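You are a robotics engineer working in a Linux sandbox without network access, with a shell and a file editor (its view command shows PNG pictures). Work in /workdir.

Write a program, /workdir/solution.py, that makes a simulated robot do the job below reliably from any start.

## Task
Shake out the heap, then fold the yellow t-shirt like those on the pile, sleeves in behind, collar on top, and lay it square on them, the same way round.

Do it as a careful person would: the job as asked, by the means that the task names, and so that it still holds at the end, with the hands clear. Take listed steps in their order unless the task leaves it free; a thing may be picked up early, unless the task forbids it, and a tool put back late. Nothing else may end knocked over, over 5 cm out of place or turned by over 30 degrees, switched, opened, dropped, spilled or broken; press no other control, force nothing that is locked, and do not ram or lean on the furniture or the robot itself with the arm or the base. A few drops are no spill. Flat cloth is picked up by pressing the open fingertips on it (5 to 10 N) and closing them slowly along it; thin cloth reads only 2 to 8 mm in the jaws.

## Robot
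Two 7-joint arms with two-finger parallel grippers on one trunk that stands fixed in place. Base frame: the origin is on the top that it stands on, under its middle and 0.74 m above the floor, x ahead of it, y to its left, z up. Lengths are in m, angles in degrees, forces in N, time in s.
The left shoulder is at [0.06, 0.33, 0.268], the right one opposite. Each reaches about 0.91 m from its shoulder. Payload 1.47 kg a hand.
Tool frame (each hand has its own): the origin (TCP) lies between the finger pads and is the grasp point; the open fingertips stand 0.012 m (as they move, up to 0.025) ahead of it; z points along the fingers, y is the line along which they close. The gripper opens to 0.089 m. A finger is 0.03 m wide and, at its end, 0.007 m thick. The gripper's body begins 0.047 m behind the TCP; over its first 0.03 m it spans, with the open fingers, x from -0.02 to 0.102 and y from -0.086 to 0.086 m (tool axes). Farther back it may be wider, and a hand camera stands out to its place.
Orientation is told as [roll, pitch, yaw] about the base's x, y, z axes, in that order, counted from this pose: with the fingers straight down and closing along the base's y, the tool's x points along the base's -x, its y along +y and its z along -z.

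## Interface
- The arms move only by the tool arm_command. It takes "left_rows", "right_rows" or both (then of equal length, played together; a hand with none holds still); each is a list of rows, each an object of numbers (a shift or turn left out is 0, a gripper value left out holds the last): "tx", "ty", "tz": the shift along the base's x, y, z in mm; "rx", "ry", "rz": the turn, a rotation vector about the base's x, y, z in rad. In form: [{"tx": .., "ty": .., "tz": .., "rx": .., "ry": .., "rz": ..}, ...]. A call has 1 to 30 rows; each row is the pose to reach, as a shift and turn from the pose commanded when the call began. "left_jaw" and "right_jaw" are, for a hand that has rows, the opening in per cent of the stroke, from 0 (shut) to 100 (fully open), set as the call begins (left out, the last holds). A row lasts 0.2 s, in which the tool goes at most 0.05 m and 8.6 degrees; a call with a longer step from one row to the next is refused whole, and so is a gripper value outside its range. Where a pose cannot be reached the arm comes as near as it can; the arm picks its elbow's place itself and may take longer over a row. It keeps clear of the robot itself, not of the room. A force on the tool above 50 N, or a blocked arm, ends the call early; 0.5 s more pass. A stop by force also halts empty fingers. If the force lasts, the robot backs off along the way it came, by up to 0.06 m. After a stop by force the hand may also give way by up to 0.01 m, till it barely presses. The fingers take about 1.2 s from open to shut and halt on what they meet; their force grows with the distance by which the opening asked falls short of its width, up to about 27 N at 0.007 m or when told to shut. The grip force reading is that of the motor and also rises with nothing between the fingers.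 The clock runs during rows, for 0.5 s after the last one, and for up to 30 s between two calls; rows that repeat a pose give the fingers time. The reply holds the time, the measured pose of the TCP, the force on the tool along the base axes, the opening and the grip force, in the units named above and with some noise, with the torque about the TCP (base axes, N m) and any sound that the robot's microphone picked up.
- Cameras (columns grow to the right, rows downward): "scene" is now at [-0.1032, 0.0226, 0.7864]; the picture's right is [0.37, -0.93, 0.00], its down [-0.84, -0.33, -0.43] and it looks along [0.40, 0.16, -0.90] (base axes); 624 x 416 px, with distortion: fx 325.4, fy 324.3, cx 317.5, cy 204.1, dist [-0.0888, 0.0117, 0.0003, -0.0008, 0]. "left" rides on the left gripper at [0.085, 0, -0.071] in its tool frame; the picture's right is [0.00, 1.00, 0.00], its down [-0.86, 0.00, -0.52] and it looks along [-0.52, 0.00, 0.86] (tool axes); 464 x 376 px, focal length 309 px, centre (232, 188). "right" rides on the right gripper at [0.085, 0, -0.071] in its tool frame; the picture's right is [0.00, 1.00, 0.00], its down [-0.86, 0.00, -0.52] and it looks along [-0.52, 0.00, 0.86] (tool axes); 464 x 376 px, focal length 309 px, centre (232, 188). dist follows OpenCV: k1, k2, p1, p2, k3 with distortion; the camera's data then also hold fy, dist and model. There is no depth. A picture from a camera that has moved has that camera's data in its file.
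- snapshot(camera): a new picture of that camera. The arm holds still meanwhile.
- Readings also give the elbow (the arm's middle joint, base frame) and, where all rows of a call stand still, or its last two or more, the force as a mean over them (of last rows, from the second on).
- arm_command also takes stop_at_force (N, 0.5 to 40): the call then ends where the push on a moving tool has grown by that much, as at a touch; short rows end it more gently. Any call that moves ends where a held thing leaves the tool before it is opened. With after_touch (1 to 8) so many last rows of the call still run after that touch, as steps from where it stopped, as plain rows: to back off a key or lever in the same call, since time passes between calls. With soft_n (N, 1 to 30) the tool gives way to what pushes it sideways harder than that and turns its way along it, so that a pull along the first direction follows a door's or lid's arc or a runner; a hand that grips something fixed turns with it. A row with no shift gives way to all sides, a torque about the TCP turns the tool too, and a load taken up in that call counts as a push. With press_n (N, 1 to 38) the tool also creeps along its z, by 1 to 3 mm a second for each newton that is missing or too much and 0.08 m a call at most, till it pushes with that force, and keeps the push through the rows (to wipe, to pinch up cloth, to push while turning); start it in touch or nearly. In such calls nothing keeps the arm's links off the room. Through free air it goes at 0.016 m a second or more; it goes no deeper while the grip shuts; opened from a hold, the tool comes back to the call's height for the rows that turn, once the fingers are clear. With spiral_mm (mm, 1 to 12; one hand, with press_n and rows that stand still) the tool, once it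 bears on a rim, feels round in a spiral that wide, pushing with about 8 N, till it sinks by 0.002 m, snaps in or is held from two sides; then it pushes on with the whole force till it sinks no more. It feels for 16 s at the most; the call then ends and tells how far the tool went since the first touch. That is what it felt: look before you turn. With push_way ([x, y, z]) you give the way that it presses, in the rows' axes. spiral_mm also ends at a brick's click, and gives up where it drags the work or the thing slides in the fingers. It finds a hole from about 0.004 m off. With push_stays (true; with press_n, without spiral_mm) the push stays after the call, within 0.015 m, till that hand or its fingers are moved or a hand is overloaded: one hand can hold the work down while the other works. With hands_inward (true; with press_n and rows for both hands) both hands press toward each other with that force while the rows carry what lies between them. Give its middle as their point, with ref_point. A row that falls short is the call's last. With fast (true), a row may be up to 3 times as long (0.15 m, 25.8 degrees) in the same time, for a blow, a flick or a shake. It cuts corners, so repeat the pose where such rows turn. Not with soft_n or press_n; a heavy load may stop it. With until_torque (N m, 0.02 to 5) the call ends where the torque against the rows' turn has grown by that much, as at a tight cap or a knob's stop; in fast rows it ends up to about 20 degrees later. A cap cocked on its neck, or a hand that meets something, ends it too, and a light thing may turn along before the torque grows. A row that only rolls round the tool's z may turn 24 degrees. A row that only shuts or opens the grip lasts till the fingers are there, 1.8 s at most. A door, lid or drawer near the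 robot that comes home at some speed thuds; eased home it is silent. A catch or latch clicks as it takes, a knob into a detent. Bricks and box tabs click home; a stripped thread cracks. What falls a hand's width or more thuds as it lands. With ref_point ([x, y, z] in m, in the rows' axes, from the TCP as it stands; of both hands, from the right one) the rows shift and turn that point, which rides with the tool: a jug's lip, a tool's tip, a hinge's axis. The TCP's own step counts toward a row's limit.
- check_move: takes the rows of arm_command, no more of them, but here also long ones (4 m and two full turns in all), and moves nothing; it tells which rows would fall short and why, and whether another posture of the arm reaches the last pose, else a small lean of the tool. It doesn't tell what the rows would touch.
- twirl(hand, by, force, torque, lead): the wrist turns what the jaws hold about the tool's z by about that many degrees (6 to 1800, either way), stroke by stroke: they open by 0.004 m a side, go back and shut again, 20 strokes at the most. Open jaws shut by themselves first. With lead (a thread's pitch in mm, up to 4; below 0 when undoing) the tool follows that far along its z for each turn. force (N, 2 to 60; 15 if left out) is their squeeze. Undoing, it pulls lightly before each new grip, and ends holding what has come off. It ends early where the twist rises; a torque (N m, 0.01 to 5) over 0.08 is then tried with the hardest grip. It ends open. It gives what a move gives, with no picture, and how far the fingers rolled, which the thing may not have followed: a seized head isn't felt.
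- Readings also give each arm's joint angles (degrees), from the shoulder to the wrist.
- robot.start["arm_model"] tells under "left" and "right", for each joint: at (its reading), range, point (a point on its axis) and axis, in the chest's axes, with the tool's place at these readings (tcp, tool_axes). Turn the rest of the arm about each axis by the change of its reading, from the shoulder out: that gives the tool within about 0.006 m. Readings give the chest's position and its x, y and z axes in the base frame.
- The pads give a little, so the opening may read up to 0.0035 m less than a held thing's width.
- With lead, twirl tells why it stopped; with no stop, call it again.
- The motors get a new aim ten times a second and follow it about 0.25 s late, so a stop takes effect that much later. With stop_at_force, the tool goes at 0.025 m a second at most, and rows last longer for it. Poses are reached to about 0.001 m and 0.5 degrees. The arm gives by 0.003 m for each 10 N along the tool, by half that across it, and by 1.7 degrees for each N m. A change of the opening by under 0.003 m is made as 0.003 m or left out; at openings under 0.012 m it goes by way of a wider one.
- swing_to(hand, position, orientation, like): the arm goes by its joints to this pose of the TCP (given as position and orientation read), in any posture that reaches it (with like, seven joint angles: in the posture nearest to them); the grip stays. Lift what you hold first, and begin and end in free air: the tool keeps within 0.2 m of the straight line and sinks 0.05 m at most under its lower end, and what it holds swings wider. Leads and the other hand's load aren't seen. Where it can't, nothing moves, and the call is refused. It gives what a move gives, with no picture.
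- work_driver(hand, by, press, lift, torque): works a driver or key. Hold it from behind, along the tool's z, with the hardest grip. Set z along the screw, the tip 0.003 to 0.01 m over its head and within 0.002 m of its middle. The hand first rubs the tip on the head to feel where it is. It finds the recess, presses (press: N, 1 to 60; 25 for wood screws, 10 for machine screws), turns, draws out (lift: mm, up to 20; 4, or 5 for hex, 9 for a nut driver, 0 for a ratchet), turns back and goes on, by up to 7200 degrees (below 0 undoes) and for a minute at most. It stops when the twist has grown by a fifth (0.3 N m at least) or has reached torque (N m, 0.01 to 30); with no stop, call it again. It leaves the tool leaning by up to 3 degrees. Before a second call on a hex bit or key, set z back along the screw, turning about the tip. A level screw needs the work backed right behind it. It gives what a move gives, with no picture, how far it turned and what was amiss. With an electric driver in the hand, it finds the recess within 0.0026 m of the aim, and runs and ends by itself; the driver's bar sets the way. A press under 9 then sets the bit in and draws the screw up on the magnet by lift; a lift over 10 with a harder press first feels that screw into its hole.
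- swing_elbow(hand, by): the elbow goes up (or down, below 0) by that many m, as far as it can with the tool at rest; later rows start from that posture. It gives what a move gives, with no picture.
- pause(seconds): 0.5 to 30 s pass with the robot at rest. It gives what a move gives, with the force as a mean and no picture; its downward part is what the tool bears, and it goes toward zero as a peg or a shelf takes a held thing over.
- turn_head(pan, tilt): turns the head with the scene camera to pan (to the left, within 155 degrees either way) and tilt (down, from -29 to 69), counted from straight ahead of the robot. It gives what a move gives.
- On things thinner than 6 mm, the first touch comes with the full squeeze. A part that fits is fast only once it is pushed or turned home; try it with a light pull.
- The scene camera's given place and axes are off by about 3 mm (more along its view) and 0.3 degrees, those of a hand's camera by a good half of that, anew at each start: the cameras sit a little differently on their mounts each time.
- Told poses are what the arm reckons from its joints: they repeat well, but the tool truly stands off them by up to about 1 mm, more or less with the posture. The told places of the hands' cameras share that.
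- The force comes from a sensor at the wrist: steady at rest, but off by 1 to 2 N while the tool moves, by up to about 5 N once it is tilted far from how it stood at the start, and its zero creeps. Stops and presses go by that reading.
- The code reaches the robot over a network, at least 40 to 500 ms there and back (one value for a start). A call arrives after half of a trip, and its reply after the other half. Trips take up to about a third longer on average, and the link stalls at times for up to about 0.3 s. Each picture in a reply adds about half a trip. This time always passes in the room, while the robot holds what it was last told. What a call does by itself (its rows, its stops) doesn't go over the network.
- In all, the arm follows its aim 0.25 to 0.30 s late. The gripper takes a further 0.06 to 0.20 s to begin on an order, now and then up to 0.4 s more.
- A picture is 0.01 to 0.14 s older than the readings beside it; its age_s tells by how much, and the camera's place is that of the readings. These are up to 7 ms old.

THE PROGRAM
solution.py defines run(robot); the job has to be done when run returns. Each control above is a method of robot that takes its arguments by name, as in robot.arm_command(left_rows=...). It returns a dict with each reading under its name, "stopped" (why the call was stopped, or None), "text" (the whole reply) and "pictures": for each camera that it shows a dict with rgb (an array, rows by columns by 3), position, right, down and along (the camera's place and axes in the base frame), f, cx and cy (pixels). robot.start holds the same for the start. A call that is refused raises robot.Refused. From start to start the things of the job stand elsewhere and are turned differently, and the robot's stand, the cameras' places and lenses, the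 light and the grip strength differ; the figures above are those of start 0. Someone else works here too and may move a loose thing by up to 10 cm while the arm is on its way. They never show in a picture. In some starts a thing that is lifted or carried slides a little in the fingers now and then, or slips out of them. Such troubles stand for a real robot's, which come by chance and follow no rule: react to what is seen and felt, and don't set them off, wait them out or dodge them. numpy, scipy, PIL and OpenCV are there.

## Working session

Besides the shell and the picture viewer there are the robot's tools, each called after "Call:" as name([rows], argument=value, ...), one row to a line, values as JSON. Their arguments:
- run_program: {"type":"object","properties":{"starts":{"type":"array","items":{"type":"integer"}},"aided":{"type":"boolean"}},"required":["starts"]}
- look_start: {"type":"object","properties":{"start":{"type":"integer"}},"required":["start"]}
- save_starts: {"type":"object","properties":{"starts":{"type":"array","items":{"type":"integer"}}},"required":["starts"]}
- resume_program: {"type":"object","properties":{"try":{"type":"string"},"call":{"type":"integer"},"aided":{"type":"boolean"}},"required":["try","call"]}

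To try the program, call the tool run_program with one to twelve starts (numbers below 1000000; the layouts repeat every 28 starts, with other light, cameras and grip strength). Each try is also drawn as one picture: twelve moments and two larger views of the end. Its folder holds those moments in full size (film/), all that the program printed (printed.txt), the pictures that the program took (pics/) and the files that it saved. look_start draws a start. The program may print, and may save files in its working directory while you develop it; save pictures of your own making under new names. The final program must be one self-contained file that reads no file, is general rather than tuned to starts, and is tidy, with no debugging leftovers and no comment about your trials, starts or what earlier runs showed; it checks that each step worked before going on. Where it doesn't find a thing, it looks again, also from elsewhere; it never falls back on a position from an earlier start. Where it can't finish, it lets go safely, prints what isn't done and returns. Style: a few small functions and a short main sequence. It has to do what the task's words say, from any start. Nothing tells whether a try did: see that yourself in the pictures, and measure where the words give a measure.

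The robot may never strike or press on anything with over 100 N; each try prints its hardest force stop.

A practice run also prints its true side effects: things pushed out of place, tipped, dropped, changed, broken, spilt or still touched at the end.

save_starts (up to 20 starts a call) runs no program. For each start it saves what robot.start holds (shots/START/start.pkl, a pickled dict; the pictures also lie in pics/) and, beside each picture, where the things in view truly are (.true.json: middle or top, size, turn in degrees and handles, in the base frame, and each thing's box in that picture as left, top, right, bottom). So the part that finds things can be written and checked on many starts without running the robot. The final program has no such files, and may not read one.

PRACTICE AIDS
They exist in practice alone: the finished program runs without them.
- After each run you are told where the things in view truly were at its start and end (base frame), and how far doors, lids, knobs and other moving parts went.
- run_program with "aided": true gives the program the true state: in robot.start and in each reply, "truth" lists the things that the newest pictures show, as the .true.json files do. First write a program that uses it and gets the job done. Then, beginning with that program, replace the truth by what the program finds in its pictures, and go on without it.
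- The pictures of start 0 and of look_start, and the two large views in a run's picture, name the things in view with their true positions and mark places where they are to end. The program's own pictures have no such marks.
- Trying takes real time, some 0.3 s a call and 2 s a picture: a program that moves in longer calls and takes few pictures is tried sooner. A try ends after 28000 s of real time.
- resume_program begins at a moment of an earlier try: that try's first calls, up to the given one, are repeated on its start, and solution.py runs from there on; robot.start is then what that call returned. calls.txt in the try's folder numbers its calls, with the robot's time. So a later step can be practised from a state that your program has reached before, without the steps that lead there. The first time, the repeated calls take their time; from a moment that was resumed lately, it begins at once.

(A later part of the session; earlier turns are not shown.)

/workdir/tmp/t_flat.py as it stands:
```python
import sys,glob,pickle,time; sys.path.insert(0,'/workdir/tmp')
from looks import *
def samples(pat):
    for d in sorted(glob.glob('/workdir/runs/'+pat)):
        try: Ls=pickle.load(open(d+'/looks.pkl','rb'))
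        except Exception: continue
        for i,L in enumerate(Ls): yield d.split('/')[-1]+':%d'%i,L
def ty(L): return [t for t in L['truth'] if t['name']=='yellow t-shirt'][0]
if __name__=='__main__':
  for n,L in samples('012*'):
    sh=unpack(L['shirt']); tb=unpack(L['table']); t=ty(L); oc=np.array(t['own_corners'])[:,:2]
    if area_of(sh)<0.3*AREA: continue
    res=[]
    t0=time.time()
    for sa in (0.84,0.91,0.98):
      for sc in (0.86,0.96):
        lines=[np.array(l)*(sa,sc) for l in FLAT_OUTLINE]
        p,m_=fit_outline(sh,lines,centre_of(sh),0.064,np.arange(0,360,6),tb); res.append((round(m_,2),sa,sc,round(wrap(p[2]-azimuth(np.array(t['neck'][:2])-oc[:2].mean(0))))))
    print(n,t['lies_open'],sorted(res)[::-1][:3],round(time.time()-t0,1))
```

```bash
cd /workdir; cp -r src src_v6; grep -E "plan_lay|SETBACK|LOOK|TAKE|find_flat|find_half" runs/036_start418/log.txt | cut -c1-220 | head -70; cat tmp/looks.py | head -40
```

```text
[11 23 r45] LOOK 0 area 0.21 pile [0.358, 0.145, 141.5] {'top_z': 0.073, 'lies_open': 0.21} [('red', [0.355, 0.147], 141), ('blue', [0.347, 0.159], 139), ('bamb', [0.352, 0.154], 140)]
[11 23 r45] find_flat -> [None, False]
[11 23 r46] TAKE {'left': [0.272, 0.061, 146.55], 'right': [0.211, -0.12, 71.55]} 90
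[26 57 r348] plan_lay -> [[0.32, 0.18, -45.0], -1]
[37 82 r473] LOOK 1 area 0.59 pile [0.358, 0.145, 141.5] {'top_z': 0.068, 'lies_open': 0.58} [('red', [0.354, 0.148], 141), ('blue', [0.347, 0.16], 138), ('bamb', [0.351, 0.155], 140)]
[37 82 r473] find_flat -> [None, False]
[37 82 r473] TAKE {'left': [0.569, 0.098, 46.136], 'right': [0.372, -0.107, 46.136]} 90
[50 110 r707] plan_lay -> [[0.38, 0.14, 60.0], 1]
[62 141 r829] LOOK 2 area 0.85 pile [0.358, 0.145, 141.5] {'top_z': 0.066, 'lies_open': 0.85} [('red', [0.354, 0.148], 141), ('blue', [0.347, 0.16], 138), ('bamb', [0.351, 0.155], 140)]
[62 141 r830] find_flat -> [[0.277, -0.018, 238.0], False]
[62 141 r831] plan_lay -> [[0.57, 0.36, -40.0], 1.0]
[62 141 r831] TAKE {'left': [0.161, 0.055, 238.0], 'right': [0.396, -0.092, 238.0]} 50.0
[87 199 r1320] LOOK 3 area 0.34 pile [0.358, 0.145, 141.5] {'top_z': 0.059, 'lies_open': 0.38} [('red', [0.354, 0.148], 141), ('blue', [0.347, 0.16], 138), ('bamb', [0.351, 0.155], 140)]
[87 199 r1320] find_half -> None
[87 199 r1320] find_flat -> [None, False]
[87 199 r1321] TAKE {'left': [0.462, 0.515, 97.01], 'right': [0.497, 0.227, 112.01]} 90
[101 232 r1584] plan_lay -> [[0.5, 0.23, 35.0], 1]
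[112 256 r1687] LOOK 4 area 0.54 pile [0.358, 0.145, 141.5] {'top_z': 0.074, 'lies_open': 0.54} [('red', [0.354, 0.148], 141), ('blue', [0.347, 0.16], 138), ('bamb', [0.351, 0.155], 140)]
[112 256 r1687] find_flat -> [None, False]
[112 256 r1687] TAKE {'left': [0.588, 0.114, 24.361], 'right': [0.331, -0.002, -20.639]} 90
[125 285 r1955] plan_lay -> [[0.23, 0.24, -20.0], -1]
[136 308 r2061] LOOK 5 area 0.43 pile [0.358, 0.145, 141.5] {'top_z': 0.064, 'lies_open': 0.43} [('red', [0.35, 0.155], 139), ('blue', [0.347, 0.161], 138), ('bamb', [0.351, 0.155], 140)]
[136 308 r2061] find_flat -> [None, False]
[136 308 r2061] TAKE {'left': [0.252, 0.397, 148.527], 'right': [0.464, 0.267, 148.527]} 90
[150 336 r2280] plan_lay -> [[0.5, 0.19, 25.0], 1]
[161 360 r2387] LOOK 6 area 0.46 pile [0.358, 0.145, 141.5] {'top_z': 0.079, 'lies_open': 0.47} [('red', [0.35, 0.155], 139), ('blue', [0.347, 0.161], 138), ('bamb', [0.352, 0.156], 140)]
[161 360 r2387] find_flat -> [None, False]
[161 360 r2387] TAKE {'left': [0.369, 0.299, 126.229], 'right': [0.532, 0.076, 126.229]} 90
[182 407 r2923] SETBACK ('the fingers did not catch the cloth',) ['fold:1016', 'shake_out:751', 'take:1115', 'take:577', 'g:1080', 'pinch:570']
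[195 427 r3058] LOOK 7 area 0.46 pile [0.358, 0.145, 141.5] {'top_z': 0.078, 'lies_open': 0.47} [('red', [0.349, 0.147], 142), ('blue', [0.344, 0.152], 141), ('bamb', [0.351, 0.155], 140)]
[195 427 r3058] find_flat -> [None, False]
[195 427 r3059] TAKE {'left': [0.212, 0.14, 108.71], 'right': [0.532, 0.076, 168.71]} 90
[208 460 r3313] plan_lay -> [[0.23, 0.24, -20.0], -1]
[219 486 r3405] LOOK 8 area 0.74 pile [0.358, 0.145, 141.5] {'top_z': 0.062, 'lies_open': 0.74} [('red', [0.351, 0.149], 141), ('blue', [0.345, 0.154], 140), ('bamb', [0.352, 0.157], 140)]
[219 486 r3406] find_flat -> [[0.364, 0.214, 239.5], False]
[219 486 r3407] TAKE {'left': [0.301, 0.386, 151.164], 'right': [0.547, 0.251, 151.164]} 90
[233 519 r3579] plan_lay -> [[0.38, 0.14, 60.0], 1]
[244 544 r3665] LOOK 9 area 0.81 pile [0.358, 0.145, 141.5] {'top_z': 0.065, 'lies_open': 0.8} [('red', [0.351, 0.149], 141), ('blue', [0.345, 0.154], 140), ('bamb', [0.352, 0.157], 140)]
[244 544 r3666] find_flat -> [[0.277, -0.019, 240.0], False]
[244 544 r3666] plan_lay -> [[0.57, 0.36, -40.0], 1.0]
[244 544 r3666] TAKE {'left': [0.16, 0.049, 240.0], 'right': [0.401, -0.09, 240.0]} 50.0
[269 597 r3932] LOOK 10 area 0.34 pile [0.358, 0.145, 141.5] {'top_z': 0.04, 'lies_open': 0.37} [('red', [0.351, 0.149], 141), ('blue', [0.345, 0.154], 140), ('bamb', [0.352, 0.157], 140)]
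[269 597 r3932] find_half -> None
[269 597 r3932] find_flat -> [None, False]
[269 597 r3932] TAKE {'left': [0.485, 0.514, 93.012], 'right': [0.5, 0.232, 93.012]} 90
[283 624 r4112] plan_lay -> [[0.5, 0.23, 35.0], 1]
[294 649 r4237] LOOK 11 area 0.54 pile [0.358, 0.145, 141.5] {'top_z': 0.081, 'lies_open': 0.56} [('red', [0.351, 0.149], 141), ('blue', [0.345, 0.154], 140), ('bamb', [0.352, 0.157], 140)]
[294 649 r4237] find_flat -> [None, False]
[294 649 r4237] TAKE {'left': [0.393, 0.33, 74.918], 'right': [0.308, 0.015, 119.918]} 90
[307 682 r4471] plan_lay -> [[0.3, 0.16, -45.0], -1]
[318 706 r4547] LOOK 12 area 0.63 pile [0.358, 0.145, 141.5] {'top_z': 0.069, 'lies_open': 0.62} [('red', [0.351, 0.149], 141), ('blue', [0.345, 0.154], 140), ('bamb', [0.352, 0.157], 140)]
[318 706 r4548] find_flat -> [None, False]
[318 706 r4549] TAKE {'left': [0.604, 0.073, 36.399], 'right': [0.366, -0.102, 36.399]} 90
[331 737 r4711] plan_lay -> [[0.23, 0.24, -20.0], -1]
[342 764 r4814] LOOK 13 area 0.71 pile [0.358, 0.145, 141.5] {'top_z': 0.096, 'lies_open': 0.71} [('red', [0.351, 0.149], 141), ('blue', [0.345, 0.154], 140), ('bamb', [0.352, 0.157], 140)]
[342 764 r4815] find_flat -> [None, False]
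[342 764 r4816] TAKE {'left': [0.418, 0.36, 123.099], 'right': [0.571, 0.126, 123.099]} 90
[355 790 r4969] plan_lay -> [[0.49, 0.22, 35.0], 1]
[366 816 r5053] LOOK 14 area 0.79 pile [0.358, 0.145, 141.5] {'top_z': 0.058, 'lies_open': 0.77} [('red', [0.351, 0.149], 141), ('blue', [0.345, 0.154], 140), ('bamb', [0.352, 0.157], 140)]
[366 816 r5054] find_flat -> [[0.303, 0.132, 56.0], False]
[366 816 r5054] TAKE {'left': [0.554, 0.092, 29.024], 'right': [0.296, -0.051, 29.024]} 90
[379 849 r5243] plan_lay -> [[0.38, 0.15, 65.0], 1]
[391 879 r5329] LOOK 15 area 0.82 pile [0.358, 0.145, 141.5] {'top_z': 0.068, 'lies_open': 0.81} [('red', [0.351, 0.149], 141), ('blue', [0.345, 0.154], 140), ('bamb', [0.352, 0.157], 140)]
[391 879 r5330] find_flat -> [[0.354, -0.006, 168.0], False]
[391 879 r5331] plan_lay -> [[0.29, -0.17, -35.0], 1.0]
[391 879 r5331] TAKE {'left': [0.381, 0.123, 168.0], 'right': [0.33, -0.118, 168.0]} 55.0
[414 930 r5582] LOOK 16 area 0.57 pile [0.358, 0.145, 141.5] {'top_z': 0.032, 'lies_open': 0.56} [('red', [0.351, 0.149], 141), ('blue', [0.345, 0.154], 140), ('bamb', [0.352, 0.157], 140)]
[414 930 r5582] find_half -> None
[414 930 r5582] find_flat -> [None, False]
[414 930 r5582] TAKE {'left': [0.269, 0.051, 126.758], 'right': [0.218, -0.302, 81.758]} 90
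"""looks.py RUNDIR... : ortho views of every look, with mask, truth and pinches -> tmp/a.png"""
import sys,pickle; sys.path.insert(0,'/workdir/tmp')
from m import *
def unpack(b): return np.unpackbits(b)[:GRID.shape[0]*GRID.shape[1]].reshape(GRID.shape[:2])>0
def from_above_pts(picture,heights,points):
    rays = np.dstack([points, np.broadcast_to(heights, points.shape[:2])]) - picture["position"]
    ahead = np.maximum(rays @ picture["along"], 1e-3)
    x, y = rays @ picture["right"] / ahead, rays @ picture["down"] / ahead
    k1, k2, p1, p2, k3 = picture.get("dist", np.zeros(5)); r = np.minimum(x * x + y * y, 3); radial = 1 + k1 * r + k2 * r ** 2 + k3 * r ** 3
    column = picture["cx"] + picture["f"] * (x * radial + 2 * p1 * x * y + p2 * (r + 2 * x * x))
    row = picture["cy"] + picture.get("fy", picture["f"]) * (y * radial + p1 * (r + 2 * y * y) + 2 * p2 * x * y)
    return cv2.remap(picture["rgb"].astype(np.float32), column.astype(np.float32), row.astype(np.float32), cv2.INTER_LINEAR)
def tile(L,name,half=0.3,px=0.0022,centre=None,contour=True):
    sh=unpack(L['shirt']); c=centre_of(sh) if centre is None else centre
    n=int(2*half/px); a=(np.arange(n)-n/2)*px
    pts=np.stack(np.meshgrid(c[0]-a,c[1]-a,indexing='ij'),-1)
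    on=(np.abs(local(L['pile'],pts))-(PILE_LENGTH/2,PILE_WIDTH/2)).clip(0); h=PILE_TOP*np.clip(1-length(on)/0.04,0,1)+0.005
    im=np.ascontiguousarray(from_above_pts(L['picture'],h,pts).clip(0,255).astype(np.uint8)[...,::-1])
    P=lambda p:tuple(np.rint(((c-np.asarray(p)[:2])/px+n/2)[::-1]).astype(int).tolist())
    if contour:
        m=at(sh,pts).astype(np.uint8); cv2.drawContours(im,cv2.findContours(m,cv2.RETR_EXTERNAL,cv2.CHAIN_APPROX_NONE)[0],-1,(255,255,255),1)
    txt=name
    for t in L['truth'] or []:
        if t['name']=='yellow t-shirt':
            for i,p in enumerate(t['own_corners']): cv2.circle(im,P(p),3,[(255,0,0),(255,160,0),(0,0,255),(160,0,255)][i],-1)
            cv2.circle(im,P(t['neck']),3,(0,0,0),-1); txt+=' o%.2f'%t['lies_open']
    txt+=' a%.2f'%(area_of(sh)/AREA)
    for h,p in (L['pinches'] or {}).items(): cv2.line(im,P(p[:2]-unit(p[2])*0.022),P(p[:2]+unit(p[2])*0.022),(255,255,0) if h=='left' else (255,0,255),2)
    cv2.putText(im,txt,(3,12),0,0.42,(255,255,255),1)
    return im
if __name__=='__main__':
    rows=[]
    for d in sys.argv[1:]:
        try: Ls=pickle.load(open(d+'/looks.pkl','rb'))
        except Exception: continue
        rows.append([tile(L,d.split('/')[-1][-11:]+':%d'%i) for i,L in enumerate(Ls)])
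    w=min(max(map(len,rows)),7); out=[]
    for r in rows:
        for i in range(0,len(r),w):
            part=r[i:i+w]; out.append(np.hstack(part+[r[0]*0]*(w-len(part))))
```

```bash
cd /workdir; grep -E "plan_lay|SETBACK|LOOK|TAKE|find_flat|find_half|middle_p" runs/036_start392/log.txt | cut -c1-200 | head -90; python3 tmp/looks.py runs/036_start392 runs/036_start418
```

```text
[11 21 r35] LOOK 0 area 0.20 pile [0.453, 0.174, 140.0] {'top_z': 0.073, 'lies_open': 0.2} [('red', [0.451, 0.178], 139), ('blue', [0.446, 0.191], 136), ('bamb', [0.449, 0.185], 138)]
[11 21 r35] find_flat -> [None, False]
[11 21 r36] TAKE {'left': [0.298, 0.133, -38.379], 'right': [0.185, -0.01, 51.621]} 90
[25 57 r387] plan_lay -> [[0.49, 0.14, -20.0], 1]
[36 81 r498] LOOK 1 area 0.59 pile [0.453, 0.174, 140.0] {'top_z': 0.068, 'lies_open': 0.59} [('red', [0.451, 0.178], 139), ('blue', [0.446, 0.191], 136), ('bamb', [0.449, 0.185], 138)]
[36 81 r498] find_flat -> [None, False]
[36 81 r499] TAKE {'left': [0.3, 0.292, 73.657], 'right': [0.226, 0.039, 73.657]} 90
[50 110 r729] plan_lay -> [[0.38, 0.15, 60.0], 1]
[61 137 r845] LOOK 2 area 0.70 pile [0.453, 0.174, 140.0] {'top_z': 0.081, 'lies_open': 0.69} [('red', [0.451, 0.178], 139), ('blue', [0.446, 0.191], 136), ('bamb', [0.449, 0.185], 138)]
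[61 137 r846] find_flat -> [None, False]
[61 137 r846] TAKE {'left': [0.278, 0.229, 72.0], 'right': [0.177, -0.082, 72.0]} 90
[80 176 r1230] plan_lay -> [[0.22, 0.33, 5.0], -1]
[92 204 r1418] LOOK 3 area 0.64 pile [0.453, 0.174, 140.0] {'top_z': 0.064, 'lies_open': 0.64} [('red', [0.455, 0.176], 140), ('blue', [0.449, 0.188], 137), ('bamb', [0.449, 0.185], 138)]
[92 204 r1419] find_flat -> [None, False]
[92 204 r1419] TAKE {'left': [0.205, 0.496, 164.447], 'right': [0.473, 0.422, 164.447]} 90
[105 235 r1476] SETBACK ('the hands cannot get to the cloth',) ['run:1031', 'fold:1016', 'shake_out:751', 'take:1115', 'take:575', 'hover_over:543']
[117 251 r1501] LOOK 4 area 0.64 pile [0.453, 0.174, 140.0] {'top_z': 0.064, 'lies_open': 0.64} [('red', [0.455, 0.176], 140), ('blue', [0.449, 0.188], 137), ('bamb', [0.449, 0.185], 138)]
[117 251 r1502] find_flat -> [None, False]
[117 251 r1502] TAKE {'left': [0.206, 0.496, 163.995], 'right': [0.471, 0.419, 163.995]} 90
[128 265 r1553] SETBACK ('a move of the arms fell short',) ['take:577', 'g:1080', 'pinch:569', 'shift:236', 'move:233', 'play:215']
[134 271 r1608] SETBACK ('a move of the arms fell short',) ['fold:1023', 'g:1080', 'put_down:654', 'shift:236', 'move:233', 'play:215']
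[135 271 r1609] SETBACK ('a move of the arms fell short',) ['fold:1023', 'g:1080', 'put_down:655', 'withdraw:614', 'move:233', 'play:215']
[141 285 r1649] LOOK 5 area 0.60 pile [0.453, 0.174, 140.0] {'top_z': 0.063, 'lies_open': 0.6} [('red', [0.456, 0.176], 140), ('blue', [0.449, 0.188], 137), ('bamb', [0.453, 0.182], 139)]
[141 285 r1649] find_flat -> [None, False]
[160 322 r1888] LOOK 6 area 0.34 pile [0.453, 0.174, 140.0] {'top_z': 0.066, 'lies_open': 0.33} [('red', [0.455, 0.176], 140), ('blue', [0.449, 0.188], 137), ('bamb', [0.453, 0.182], 139)]
[160 322 r1888] find_flat -> [None, False]
[160 322 r1888] TAKE {'left': [0.339, 0.442, 73.499], 'right': [0.229, 0.071, 73.499]} 90
[173 346 r2050] plan_lay -> [[0.49, 0.14, -20.0], 1]
[184 370 r2138] LOOK 7 area 0.53 pile [0.453, 0.174, 140.0] {'top_z': 0.074, 'lies_open': 0.53} [('red', [0.456, 0.176], 140), ('blue', [0.449, 0.188], 137), ('bamb', [0.453, 0.182], 139)]
[184 370 r2138] find_flat -> [None, False]
[184 370 r2138] TAKE {'left': [0.345, 0.317, 71.743], 'right': [0.249, 0.028, 71.743]} 90
[198 400 r2334] plan_lay -> [[0.37, 0.15, 65.0], 1]
[210 429 r2473] LOOK 8 area 0.82 pile [0.453, 0.174, 140.0] {'top_z': 0.072, 'lies_open': 0.81} [('red', [0.456, 0.176], 140), ('blue', [0.449, 0.188], 137), ('bamb', [0.453, 0.182], 139)]
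[210 429 r2474] find_flat -> [[0.297, 0.047, 325.0], False]
[210 429 r2474] middle_pinches -> [{'left': [0.364, 0.143, 325.0], 'right': [0.221, -0.061, 325.0]}, 4.0]
[210 429 r2474] middle_pinches -> [{'left': [0.364, 0.143, 325.0], 'right': [0.221, -0.061, 325.0]}, 4.0]
[210 429 r2474] plan_lay -> [[0.25, -0.13, 60.0], -1.0]
[210 429 r2474] TAKE {'left': [0.364, 0.143, 325.0], 'right': [0.221, -0.061, 325.0]} 150.0
[235 487 r2873] LOOK 9 area 0.47 pile [0.453, 0.174, 140.0] {'top_z': 0.027, 'lies_open': 0.48} [('red', [0.456, 0.176], 140), ('blue', [0.449, 0.188], 137), ('bamb', [0.453, 0.182], 139)]
[235 487 r2873] find_half -> [0.246, -0.159, 62.5]
[235 487 r2873] find_flat -> [None, False]
[238 492 r2883] TAKE {'left': [0.253, 0.044, 152.5], 'right': [0.174, -0.11, 152.5]} 140.0
[243 501 r2900] SETBACK ('the hands cannot get to the cloth',) ['run:1031', 'fold:1012', 'lay_on_pile:890', 'take:1115', 'take:575', 'hover_over:543']
[255 516 r2925] LOOK 10 area 0.47 pile [0.462, 0.174, 140.0] {'top_z': 0.027, 'lies_open': 0.48} [('red', [0.461, 0.177], 139), ('blue', [0.454, 0.19], 137), ('bamb', [0.457, 0.183], 138)]
[255 516 r2925] find_half -> [0.246, -0.158, 63.0]
[255 516 r2925] find_flat -> [None, False]
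[258 523 r2936] TAKE {'left': [0.252, 0.045, 153.0], 'right': [0.173, -0.109, 153.0]} 140.0
[263 533 r2957] SETBACK ('the hands cannot get to the cloth',) ['run:1031', 'fold:1012', 'lay_on_pile:890', 'take:1115', 'take:575', 'hover_over:543']
[275 548 r2985] LOOK 11 area 0.47 pile [0.462, 0.174, 140.0] {'top_z': 0.027, 'lies_open': 0.48} [('red', [0.461, 0.177], 139), ('blue', [0.454, 0.19], 137), ('bamb', [0.457, 0.183], 138)]
[275 548 r2985] find_half -> [0.249, -0.16, 63.5]
[275 548 r2985] find_flat -> [None, False]
[294 586 r3217] LOOK 12 area 0.28 pile [0.462, 0.174, 140.0] {'top_z': 0.06, 'lies_open': 0.29} [('red', [0.461, 0.177], 139), ('blue', [0.454, 0.19], 137), ('bamb', [0.457, 0.183], 138)]
[294 586 r3217] find_flat -> [None, False]
[294 586 r3217] TAKE {'left': [0.282, 0.45, 82.041], 'right': [0.242, 0.163, 82.041]} 90
[308 617 r3434] plan_lay -> [[0.49, 0.14, -20.0], 1]
[319 639 r3512] LOOK 13 area 0.46 pile [0.462, 0.174, 140.0] {'top_z': 0.066, 'lies_open': 0.47} [('red', [0.461, 0.177], 139), ('blue', [0.454, 0.19], 137), ('bamb', [0.457, 0.183], 138)]
[319 639 r3512] find_flat -> [None, False]
[319 639 r3512] TAKE {'left': [0.476, 0.397, 43.056], 'right': [0.298, 0.232, 43.056]} 90
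[332 675 r3770] plan_lay -> [[0.14, 0.36, 15.0], -1]
[344 703 r3891] LOOK 14 area 0.63 pile [0.462, 0.174, 140.0] {'top_z': 0.04, 'lies_open': 0.63} [('red', [0.461, 0.177], 139), ('blue', [0.454, 0.19], 137), ('bamb', [0.457, 0.183], 138)]
[344 703 r3892] find_flat -> [[0.188, 0.344, 53.0], False]
[344 703 r3892] middle_pinches -> [{'left': [0.165, 0.361, 53.0], 'right': [0.295, 0.263, 53.0]}, 13.867]
[344 703 r3892] TAKE {'left': [0.078, 0.594, 158.94], 'right': [0.351, 0.488, 158.94]} 90
[351 718 r3908] SETBACK ('the hands cannot get to the cloth',) ['run:1031', 'fold:1016', 'shake_out:751', 'take:1115', 'take:575', 'hover_over:543']
[363 734 r3931] LOOK 15 area 0.63 pile [0.462, 0.174, 140.0] {'top_z': 0.04, 'lies_open': 0.63} [('red', [0.461, 0.177], 139), ('blue', [0.454, 0.19], 137), ('bamb', [0.457, 0.183], 138)]
[363 734 r3933] find_flat -> [[0.187, 0.344, 53.0], False]
[363 734 r3933] middle_pinches -> [{'left': [0.165, 0.361, 53.0], 'right': [0.294, 0.263, 53.0]}, 13.867]
[363 734 r3933] TAKE {'left': [0.077, 0.594, 158.945], 'right': [0.351, 0.488, 158.945]} 90
[370 750 r3950] SETBACK ('the hands cannot get to the cloth',) ['run:1031', 'fold:1016', 'shake_out:751', 'take:1115', 'take:575', 'hover_over:543']
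[382 767 r3971] LOOK 16 area 0.63 pile [0.462, 0.174, 140.0] {'top_z': 0.04, 'lies_open': 0.63} [('red', [0.461, 0.177], 139), ('blue', [0.454, 0.19], 137), ('bamb', [0.457, 0.183], 138)]
[382 767 r3972] find_flat -> [[0.187, 0.346, 53.5], False]
[403 809 r4184] LOOK 17 area 0.39 pile [0.462, 0.174, 140.0] {'top_z': 0.06, 'lies_open': 0.41} [('red', [0.461, 0.177], 139), ('blue', [0.454, 0.19], 137), ('bamb', [0.457, 0.183], 138)]
[403 809 r4184] find_flat -> [None, False]
[403 809 r4184] TAKE {'left': [0.346, 0.409, 68.766], 'right': [0.195, 0.019, 68.766]} 90
[416 837 r4329] plan_lay -> [[0.15, 0.36, 20.0], -1]
[428 865 r4428] LOOK 18 area 0.70 pile [0.462, 0.174, 140.0] {'top_z': 0.022, 'lies_open': 0.71} [('red', [0.461, 0.177], 139), ('blue', [0.454, 0.19], 137), ('bamb', [0.457, 0.183], 138)]
[428 865 r4428] SETBACK ('the shirt could not be folded',) ['_run_module_as_main:203', '_run_code:88', '<module>:74', 'run:1140', 'run:1036']
```

View /workdir/tmp/a.png

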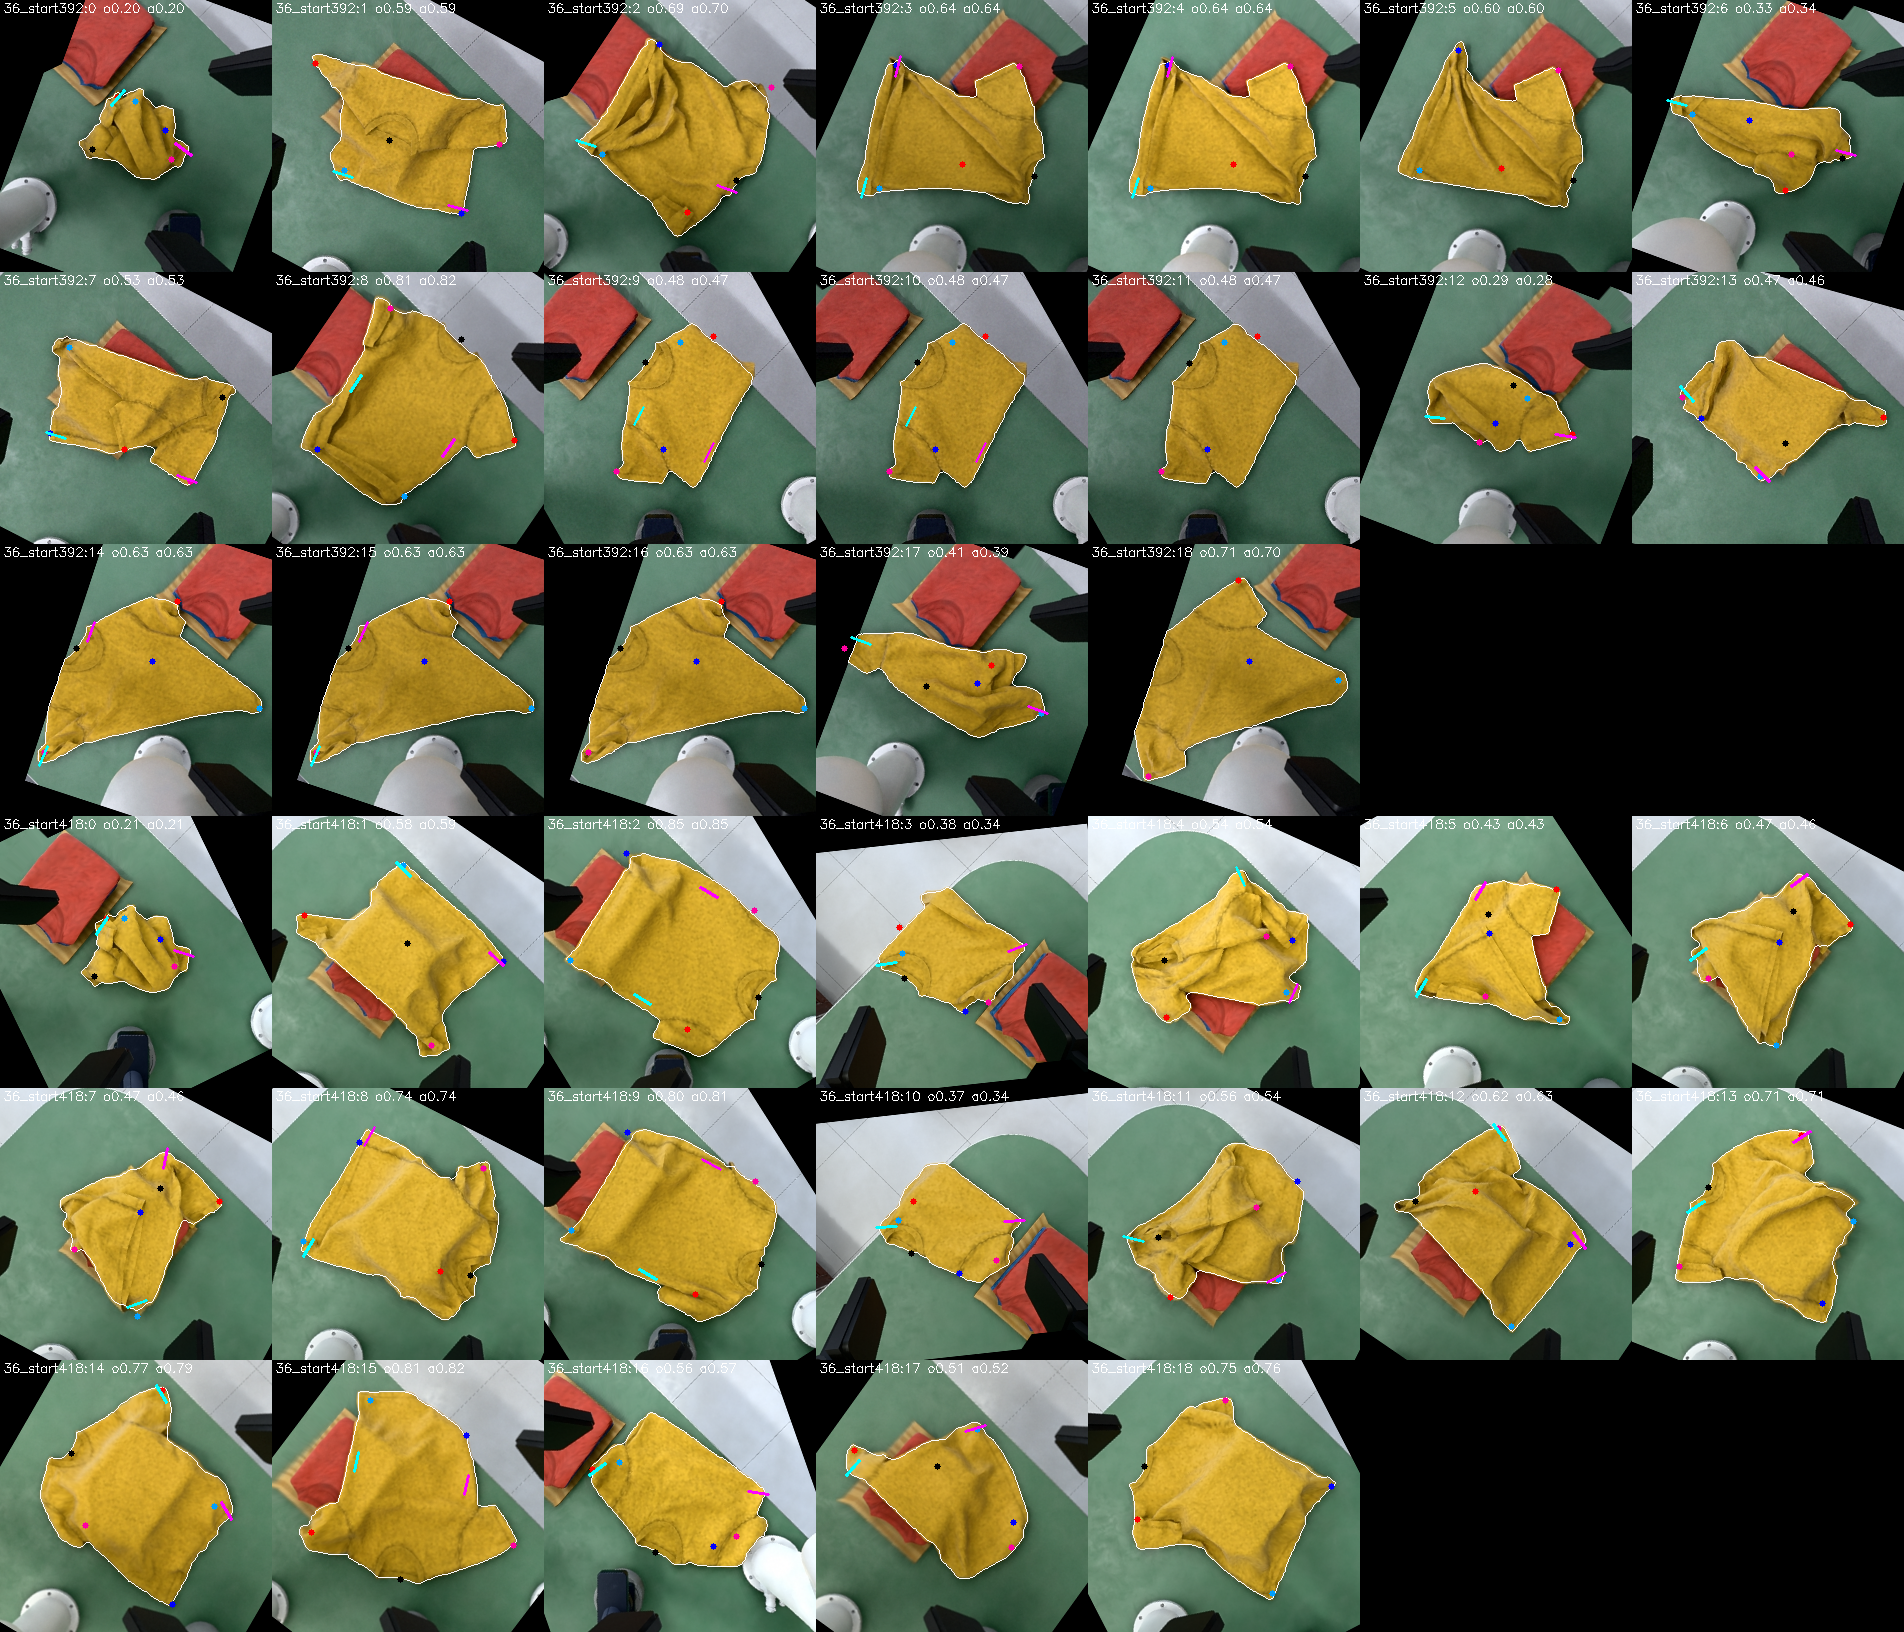

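```bash
cd /workdir; grep -hE "REFUSED|fall short" runs/03[3-6]_start*/log.txt | cut -c1-330 | sed 's/^\[[^]]*\] //' | sort | uniq -c | sort -rn | head -50; echo; grep -h "SETBACK" runs/03[3-6]_start*/log.txt | sed 's/^\[[^]]*\] //' | cut -d')' -f1 | sort | uniq -c
```

```text
      6 REFUSED arm_command  row 1 steps farther than a row can; nothing moved
      3 REFUSED swing_to {'hand': 'left', 'position': [0.18, 0.68, 0.324], 'orientation': [0.0, -0.0, -110.0], 'like': [-71.075, 0.0, 0.0, 100.0, 0.0, 80.0, -1.075]} it found no way there; nothing moved
      2   TEXT check_move ['right hand would fall short: row 1 (row 1: the arm is stretched; short by 0.039 m and 7.0 degrees; another posture of the arm reaches the last pose)']
      1 REFUSED swing_to {'hand': 'right', 'position': [0.37, -0.205, 0.184], 'orientation': [0.0, -0.0, -38.5], 'like': [21.978, 0.0, 0.0, 100.0, 0.0, 80.0, -119.522]} it found no way there; nothing moved
      1 REFUSED swing_to {'hand': 'right', 'position': [0.367, -0.209, 0.184], 'orientation': [0.0, -0.0, -38.0], 'like': [21.445, 0.0, 0.0, 100.0, 0.0, 80.0, -120.555]} it found no way there; nothing moved
      1 REFUSED swing_to {'hand': 'right', 'position': [0.235, -0.059, 0.435], 'orientation': [0.0, 31.0, -122.86], 'like': [57.14, 0.0, 0.0, 100.0, 0.0, 80.0, -0.0]} it found no way there; nothing moved
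      1 REFUSED swing_to {'hand': 'right', 'position': [0.18, -0.68, 0.324], 'orientation': [0.0, -0.0, 110.0], 'like': [-71.075, 0.0, 0.0, 100.0, 0.0, 80.0, -1.075]} it found no way there; nothing moved
      1 REFUSED swing_to {'hand': 'right', 'position': [0.174, -0.11, 0.184], 'orientation': [0.0, 0.0, -117.5], 'like': [62.745, 0.0, 0.0, 100.0, 0.0, 80.0, 0.245]} it found no way there; nothing moved
      1 REFUSED swing_to {'hand': 'right', 'position': [0.173, -0.109, 0.184], 'orientation': [0.0, -0.0, -117.0], 'like': [62.844, 0.0, 0.0, 100.0, 0.0, 80.0, -0.156]} it found no way there; nothing moved
      1 REFUSED swing_to {'hand': 'right', 'position': [0.169, -0.121, 0.184], 'orientation': [0.0, 0.0, -112.0], 'like': [62.465, 0.0, 0.0, 100.0, 0.0, 80.0, -5.535]} it found no way there; nothing moved
      1 REFUSED swing_to {'hand': 'left', 'position': [0.529, 0.003, 0.184], 'orientation': [0.0, 0.0, -133.0], 'like': [34.897, 0.0, 0.0, 100.0, 0.0, 80.0, 81.897]} it found no way there; nothing moved
      1 REFUSED arm_command  row 3 steps farther than a row can; nothing moved
      1   TEXT check_move ['right hand would fall short: row 1 (row 1: the arm is stretched; short by 0.042 m and 7.0 degrees; another posture of the arm reaches the last pose)']
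      1   TEXT check_move ['right hand would fall short: row 1 (row 1: the arm is stretched; short by 0.018 m and 4.0 degrees; another posture of the arm reaches the last pose)']
      1   TEXT check_move ['right hand would fall short: row 1 (row 1: the arm is stretched; short by 0.017 m and 4.0 degrees; another posture of the arm reaches the last pose)']
      1   TEXT check_move ['right hand would fall short: row 1 (row 1: the arm is stretched; short by 0.009 m and 2.0 degrees; another posture of the arm reaches the last pose)']
      1   TEXT check_move ['right hand would fall short: row 1 (row 1: the arm is stretched; short by 0.008 m and 2.0 degrees; another posture of the arm reaches the last pose)']

      5 SETBACK ('a move of the arms fell short',
      2 SETBACK ('the cloth slipped out of the fingers',
      1 SETBACK ('the fingers did not catch the cloth',
      9 SETBACK ('the hands cannot get to the cloth',
      5 SETBACK ('the shirt could not be folded',
```

```bash
cd /workdir; sed -n '/^\[238 /,/^\[243 /p' runs/036_start392/log.txt | cut -c1-420; sed -n '/^\[117 /,/^\[141 /p' runs/036_start392/log.txt | cut -c1-420
```

```text
[238 492 r2883] fit_outline -> [[0.462, 0.174, 140.0], 0.916]
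[238 492 r2883] find_seam -> [[0.045, 0.014], 1.0]
[238 492 r2883] find_seam -> [[0.043, -0.002], 0.366]
[238 492 r2883] TAKE {'left': [0.253, 0.044, 152.5], 'right': [0.174, -0.11, 152.5]} 140.0
[242 497 r2895] REFUSED swing_to {'hand': 'right', 'position': [0.174, -0.11, 0.184], 'orientation': [0.0, 0.0, -117.5], 'like': [62.745, 0.0, 0.0, 100.0, 0.0, 80.0, 0.245]} it found no way there; nothing moved
[243 501 r2900] SETBACK ('the hands cannot get to the cloth',) ['run:1031', 'fold:1012', 'lay_on_pile:890', 'take:1115', 'take:575', 'hover_over:543']
[117 251 r1501] LOOK 4 area 0.64 pile [0.453, 0.174, 140.0] {'top_z': 0.064, 'lies_open': 0.64} [('red', [0.455, 0.176], 140), ('blue', [0.449, 0.188], 137), ('bamb', [0.449, 0.185], 138)]
[117 251 r1502] fit_outline -> [[0.305, 0.302, 257.0], 0.546]
[117 251 r1502] find_seam -> [[0.16, -0.016], 0.567]
[117 251 r1502] fit_outline -> [[0.284, 0.298, 258.0], 0.542]
[117 251 r1502] find_seam -> [[0.153, 0.008], 0.561]
[117 251 r1502] fit_outline -> [[0.283, 0.312, 104.0], 0.386]
[117 251 r1502] find_seam -> [[0.127, -0.031], 0.538]
[117 251 r1502] find_flat -> [None, False]
[117 251 r1502] choose_corners -> [{'left': [0.206, 0.496], 'right': [0.471, 0.419]}, np.True_]
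[117 251 r1502] TAKE {'left': [0.206, 0.496, 163.995], 'right': [0.471, 0.419, 163.995]} 90
[126 265 r1550] REFUSED arm_command  row 1 steps farther than a row can; nothing moved
[126 265 r1550] closed {'left': (0.0312, np.float64(0.004)), 'right': (0.0315, np.float64(0.016))}
[127 265 r1551] REFUSED arm_command  row 1 steps farther than a row can; nothing moved
[128 265 r1553] REFUSED arm_command  row 1 steps farther than a row can; nothing moved
[128 265 r1553] SETBACK ('a move of the arms fell short',) ['take:577', 'g:1080', 'pinch:569', 'shift:236', 'move:233', 'play:215']
[128 265 r1553] before put_down l [0.207, 0.496, 0.004, 73.678, -1.662, -2.119] gap=0.0312 F=[-0.3, -1.6, 7.3] q=[-80, -24, 43, 175, 34, 30, 3] | r [0.477, 0.431, 0.016, 73.875, 23.373, 43.28] gap=0.0315 F=[-0.3, -1.4, 4.9] q=[56, 77, 7, 51, -25, 4, 5] |
[133 271 r1607] REFUSED arm_command  row 1 steps farther than a row can; nothing moved
[134 271 r1608] REFUSED arm_command  row 1 steps farther than a row can; nothing moved
[134 271 r1608] SETBACK ('a move of the arms fell short',) ['fold:1023', 'g:1080', 'put_down:654', 'shift:236', 'move:233', 'play:215']
[135 271 r1609] REFUSED arm_command  row 1 steps farther than a row can; nothing moved
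[135 271 r1609] SETBACK ('a move of the arms fell short',) ['fold:1023', 'g:1080', 'put_down:655', 'withdraw:614', 'move:233', 'play:215']
[141 285 r1649] LOOK 5 area 0.60 pile [0.453, 0.174, 140.0] {'top_z': 0.063, 'lies_open': 0.6} [('red', [0.456, 0.176], 140), ('blue', [0.449, 0.188], 137), ('bamb', [0.453, 0.182], 139)]
```

```bash
cd /workdir; cat tmp/t_flatq.py; cat tmp/seq.py; python3 tmp/seq.py 'runs/03[2-6]_start*' | cut -c1-200
```

```text
import sys; sys.path.insert(0,'/workdir/tmp')
from t_see import *
R=[]
for pat in sys.argv[1:]:
  for d in sorted(glob.glob('/workdir/runs/'+pat)):
    try: Ls=pickle.load(open(d+'/looks.pkl','rb'))
    except Exception: continue
    k=[i for i,L in enumerate(Ls) if area_of(unpack(L['shirt']))<0.42*AREA and i>2 and (length(centre_of(unpack(L['shirt']))-L['pile'][:2])<0.06)]
    if not k: continue
    k=k[0]
    for i in (k-2,k-3):
        L=Ls[i]; s=site_from(L); sh=reshirt(L,s); TR.clear(); f,_=find_flat(s,sh)
        if f is not None: break
    else: print(d,'no flat'); continue
    match=max(TR[0::2])
    def crop(L,pose,h,px,N,M,off=0):
        pts=place(pose,np.stack(np.meshgrid(off-(np.arange(N)-N/2)*px,-(np.arange(M)-M/2)*px,indexing='ij'),-1))
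        v=from_above_pts(L['picture'],h,pts); v=v*200/np.percentile(v[N//3:2*N//3,M//3:2*M//3,0],60)
        return np.ascontiguousarray(v.clip(0,255).astype(np.uint8)[...,::-1])
    e=extent(sh.mask,f,1,-0.03,0.015); a=area_of(sh.mask)/AREA
    im=np.hstack([crop(L,f,0.005,0.004,130,120),crop(Ls[k],Ls[k]['pile'],0.07,0.0022,130,110)])
    cv2.putText(im,'%s a%.2f m%.2f %.0f %.0f'%(d[-3:],a,match,-e[0]*1000,e[1]*1000),(2,10),0,0.42,(255,255,255),1)
    R.append((match,im))
R.sort(key=lambda r:r[0]); ims=[r[1] for r in R]; W=8; ims+=[ims[0]*0]*(-len(ims)%W)
cv2.imwrite('/workdir/tmp/a.png',np.vstack([np.hstack(ims[i:i+W]) for i in range(0,len(ims),W)]))
"""seq.py PATTERN: per hold what was really taken (by the truth) and what came of it"""
import sys,re; sys.path.insert(0,'/workdir/tmp')
from t_flat import *
for pat in sys.argv[1:]:
  for d in sorted(glob.glob('/workdir/runs/'+pat)):
    Ls=pickle.load(open(d+'/looks.pkl','rb')); txt=open(d+'/log.txt').read().split(' LOOK ')[1:]; out=[]
    for i,(L,T) in enumerate(zip(Ls,txt)):
        s='%d:a%.0f'%(i,100*area_of(unpack(L['shirt']))/AREA)
        if L['pinches'] and L['truth'] and 'choose_corners' in T:
            t=ty(L); C=np.array([*t['own_corners'],t['neck']])[:,:2]; nm=[]
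            for h in HANDS:
                dd=length(C-L['pinches'][h][:2]); nm.append(['H0','H1','S0','S1','N'][dd.argmin()] if dd.min()<0.055 else '?')
            s+=' '+'+'.join(nm)
        elif L['pinches']: s+=' CREASE' if re.search(r'find_half -> \[',T) else ' MID' if 'choose_corners' not in T else ' pair'
        if re.search(r'choose_corners.*True',T): s+='(hem)'
        if re.search(r'find_flat -> \[None, (np.)?True',T): s+='(down)'
        g=re.search(r'after pull_taut l \[([^\]]*)\].*\| r \[([^\]]*)\]',T)
        if g and 'MID' not in s: s+=' %.2f'%length(np.subtract(*[list(map(float,g.group(k).split(',')[:2])) for k in (1,2)]))
        if 'SETBACK' in T: s+=' !'+re.search(r"SETBACK \('(.{18})",T).group(1)
        out.append(s)
    print(d.split('start')[-1],' | '.join(out))
```

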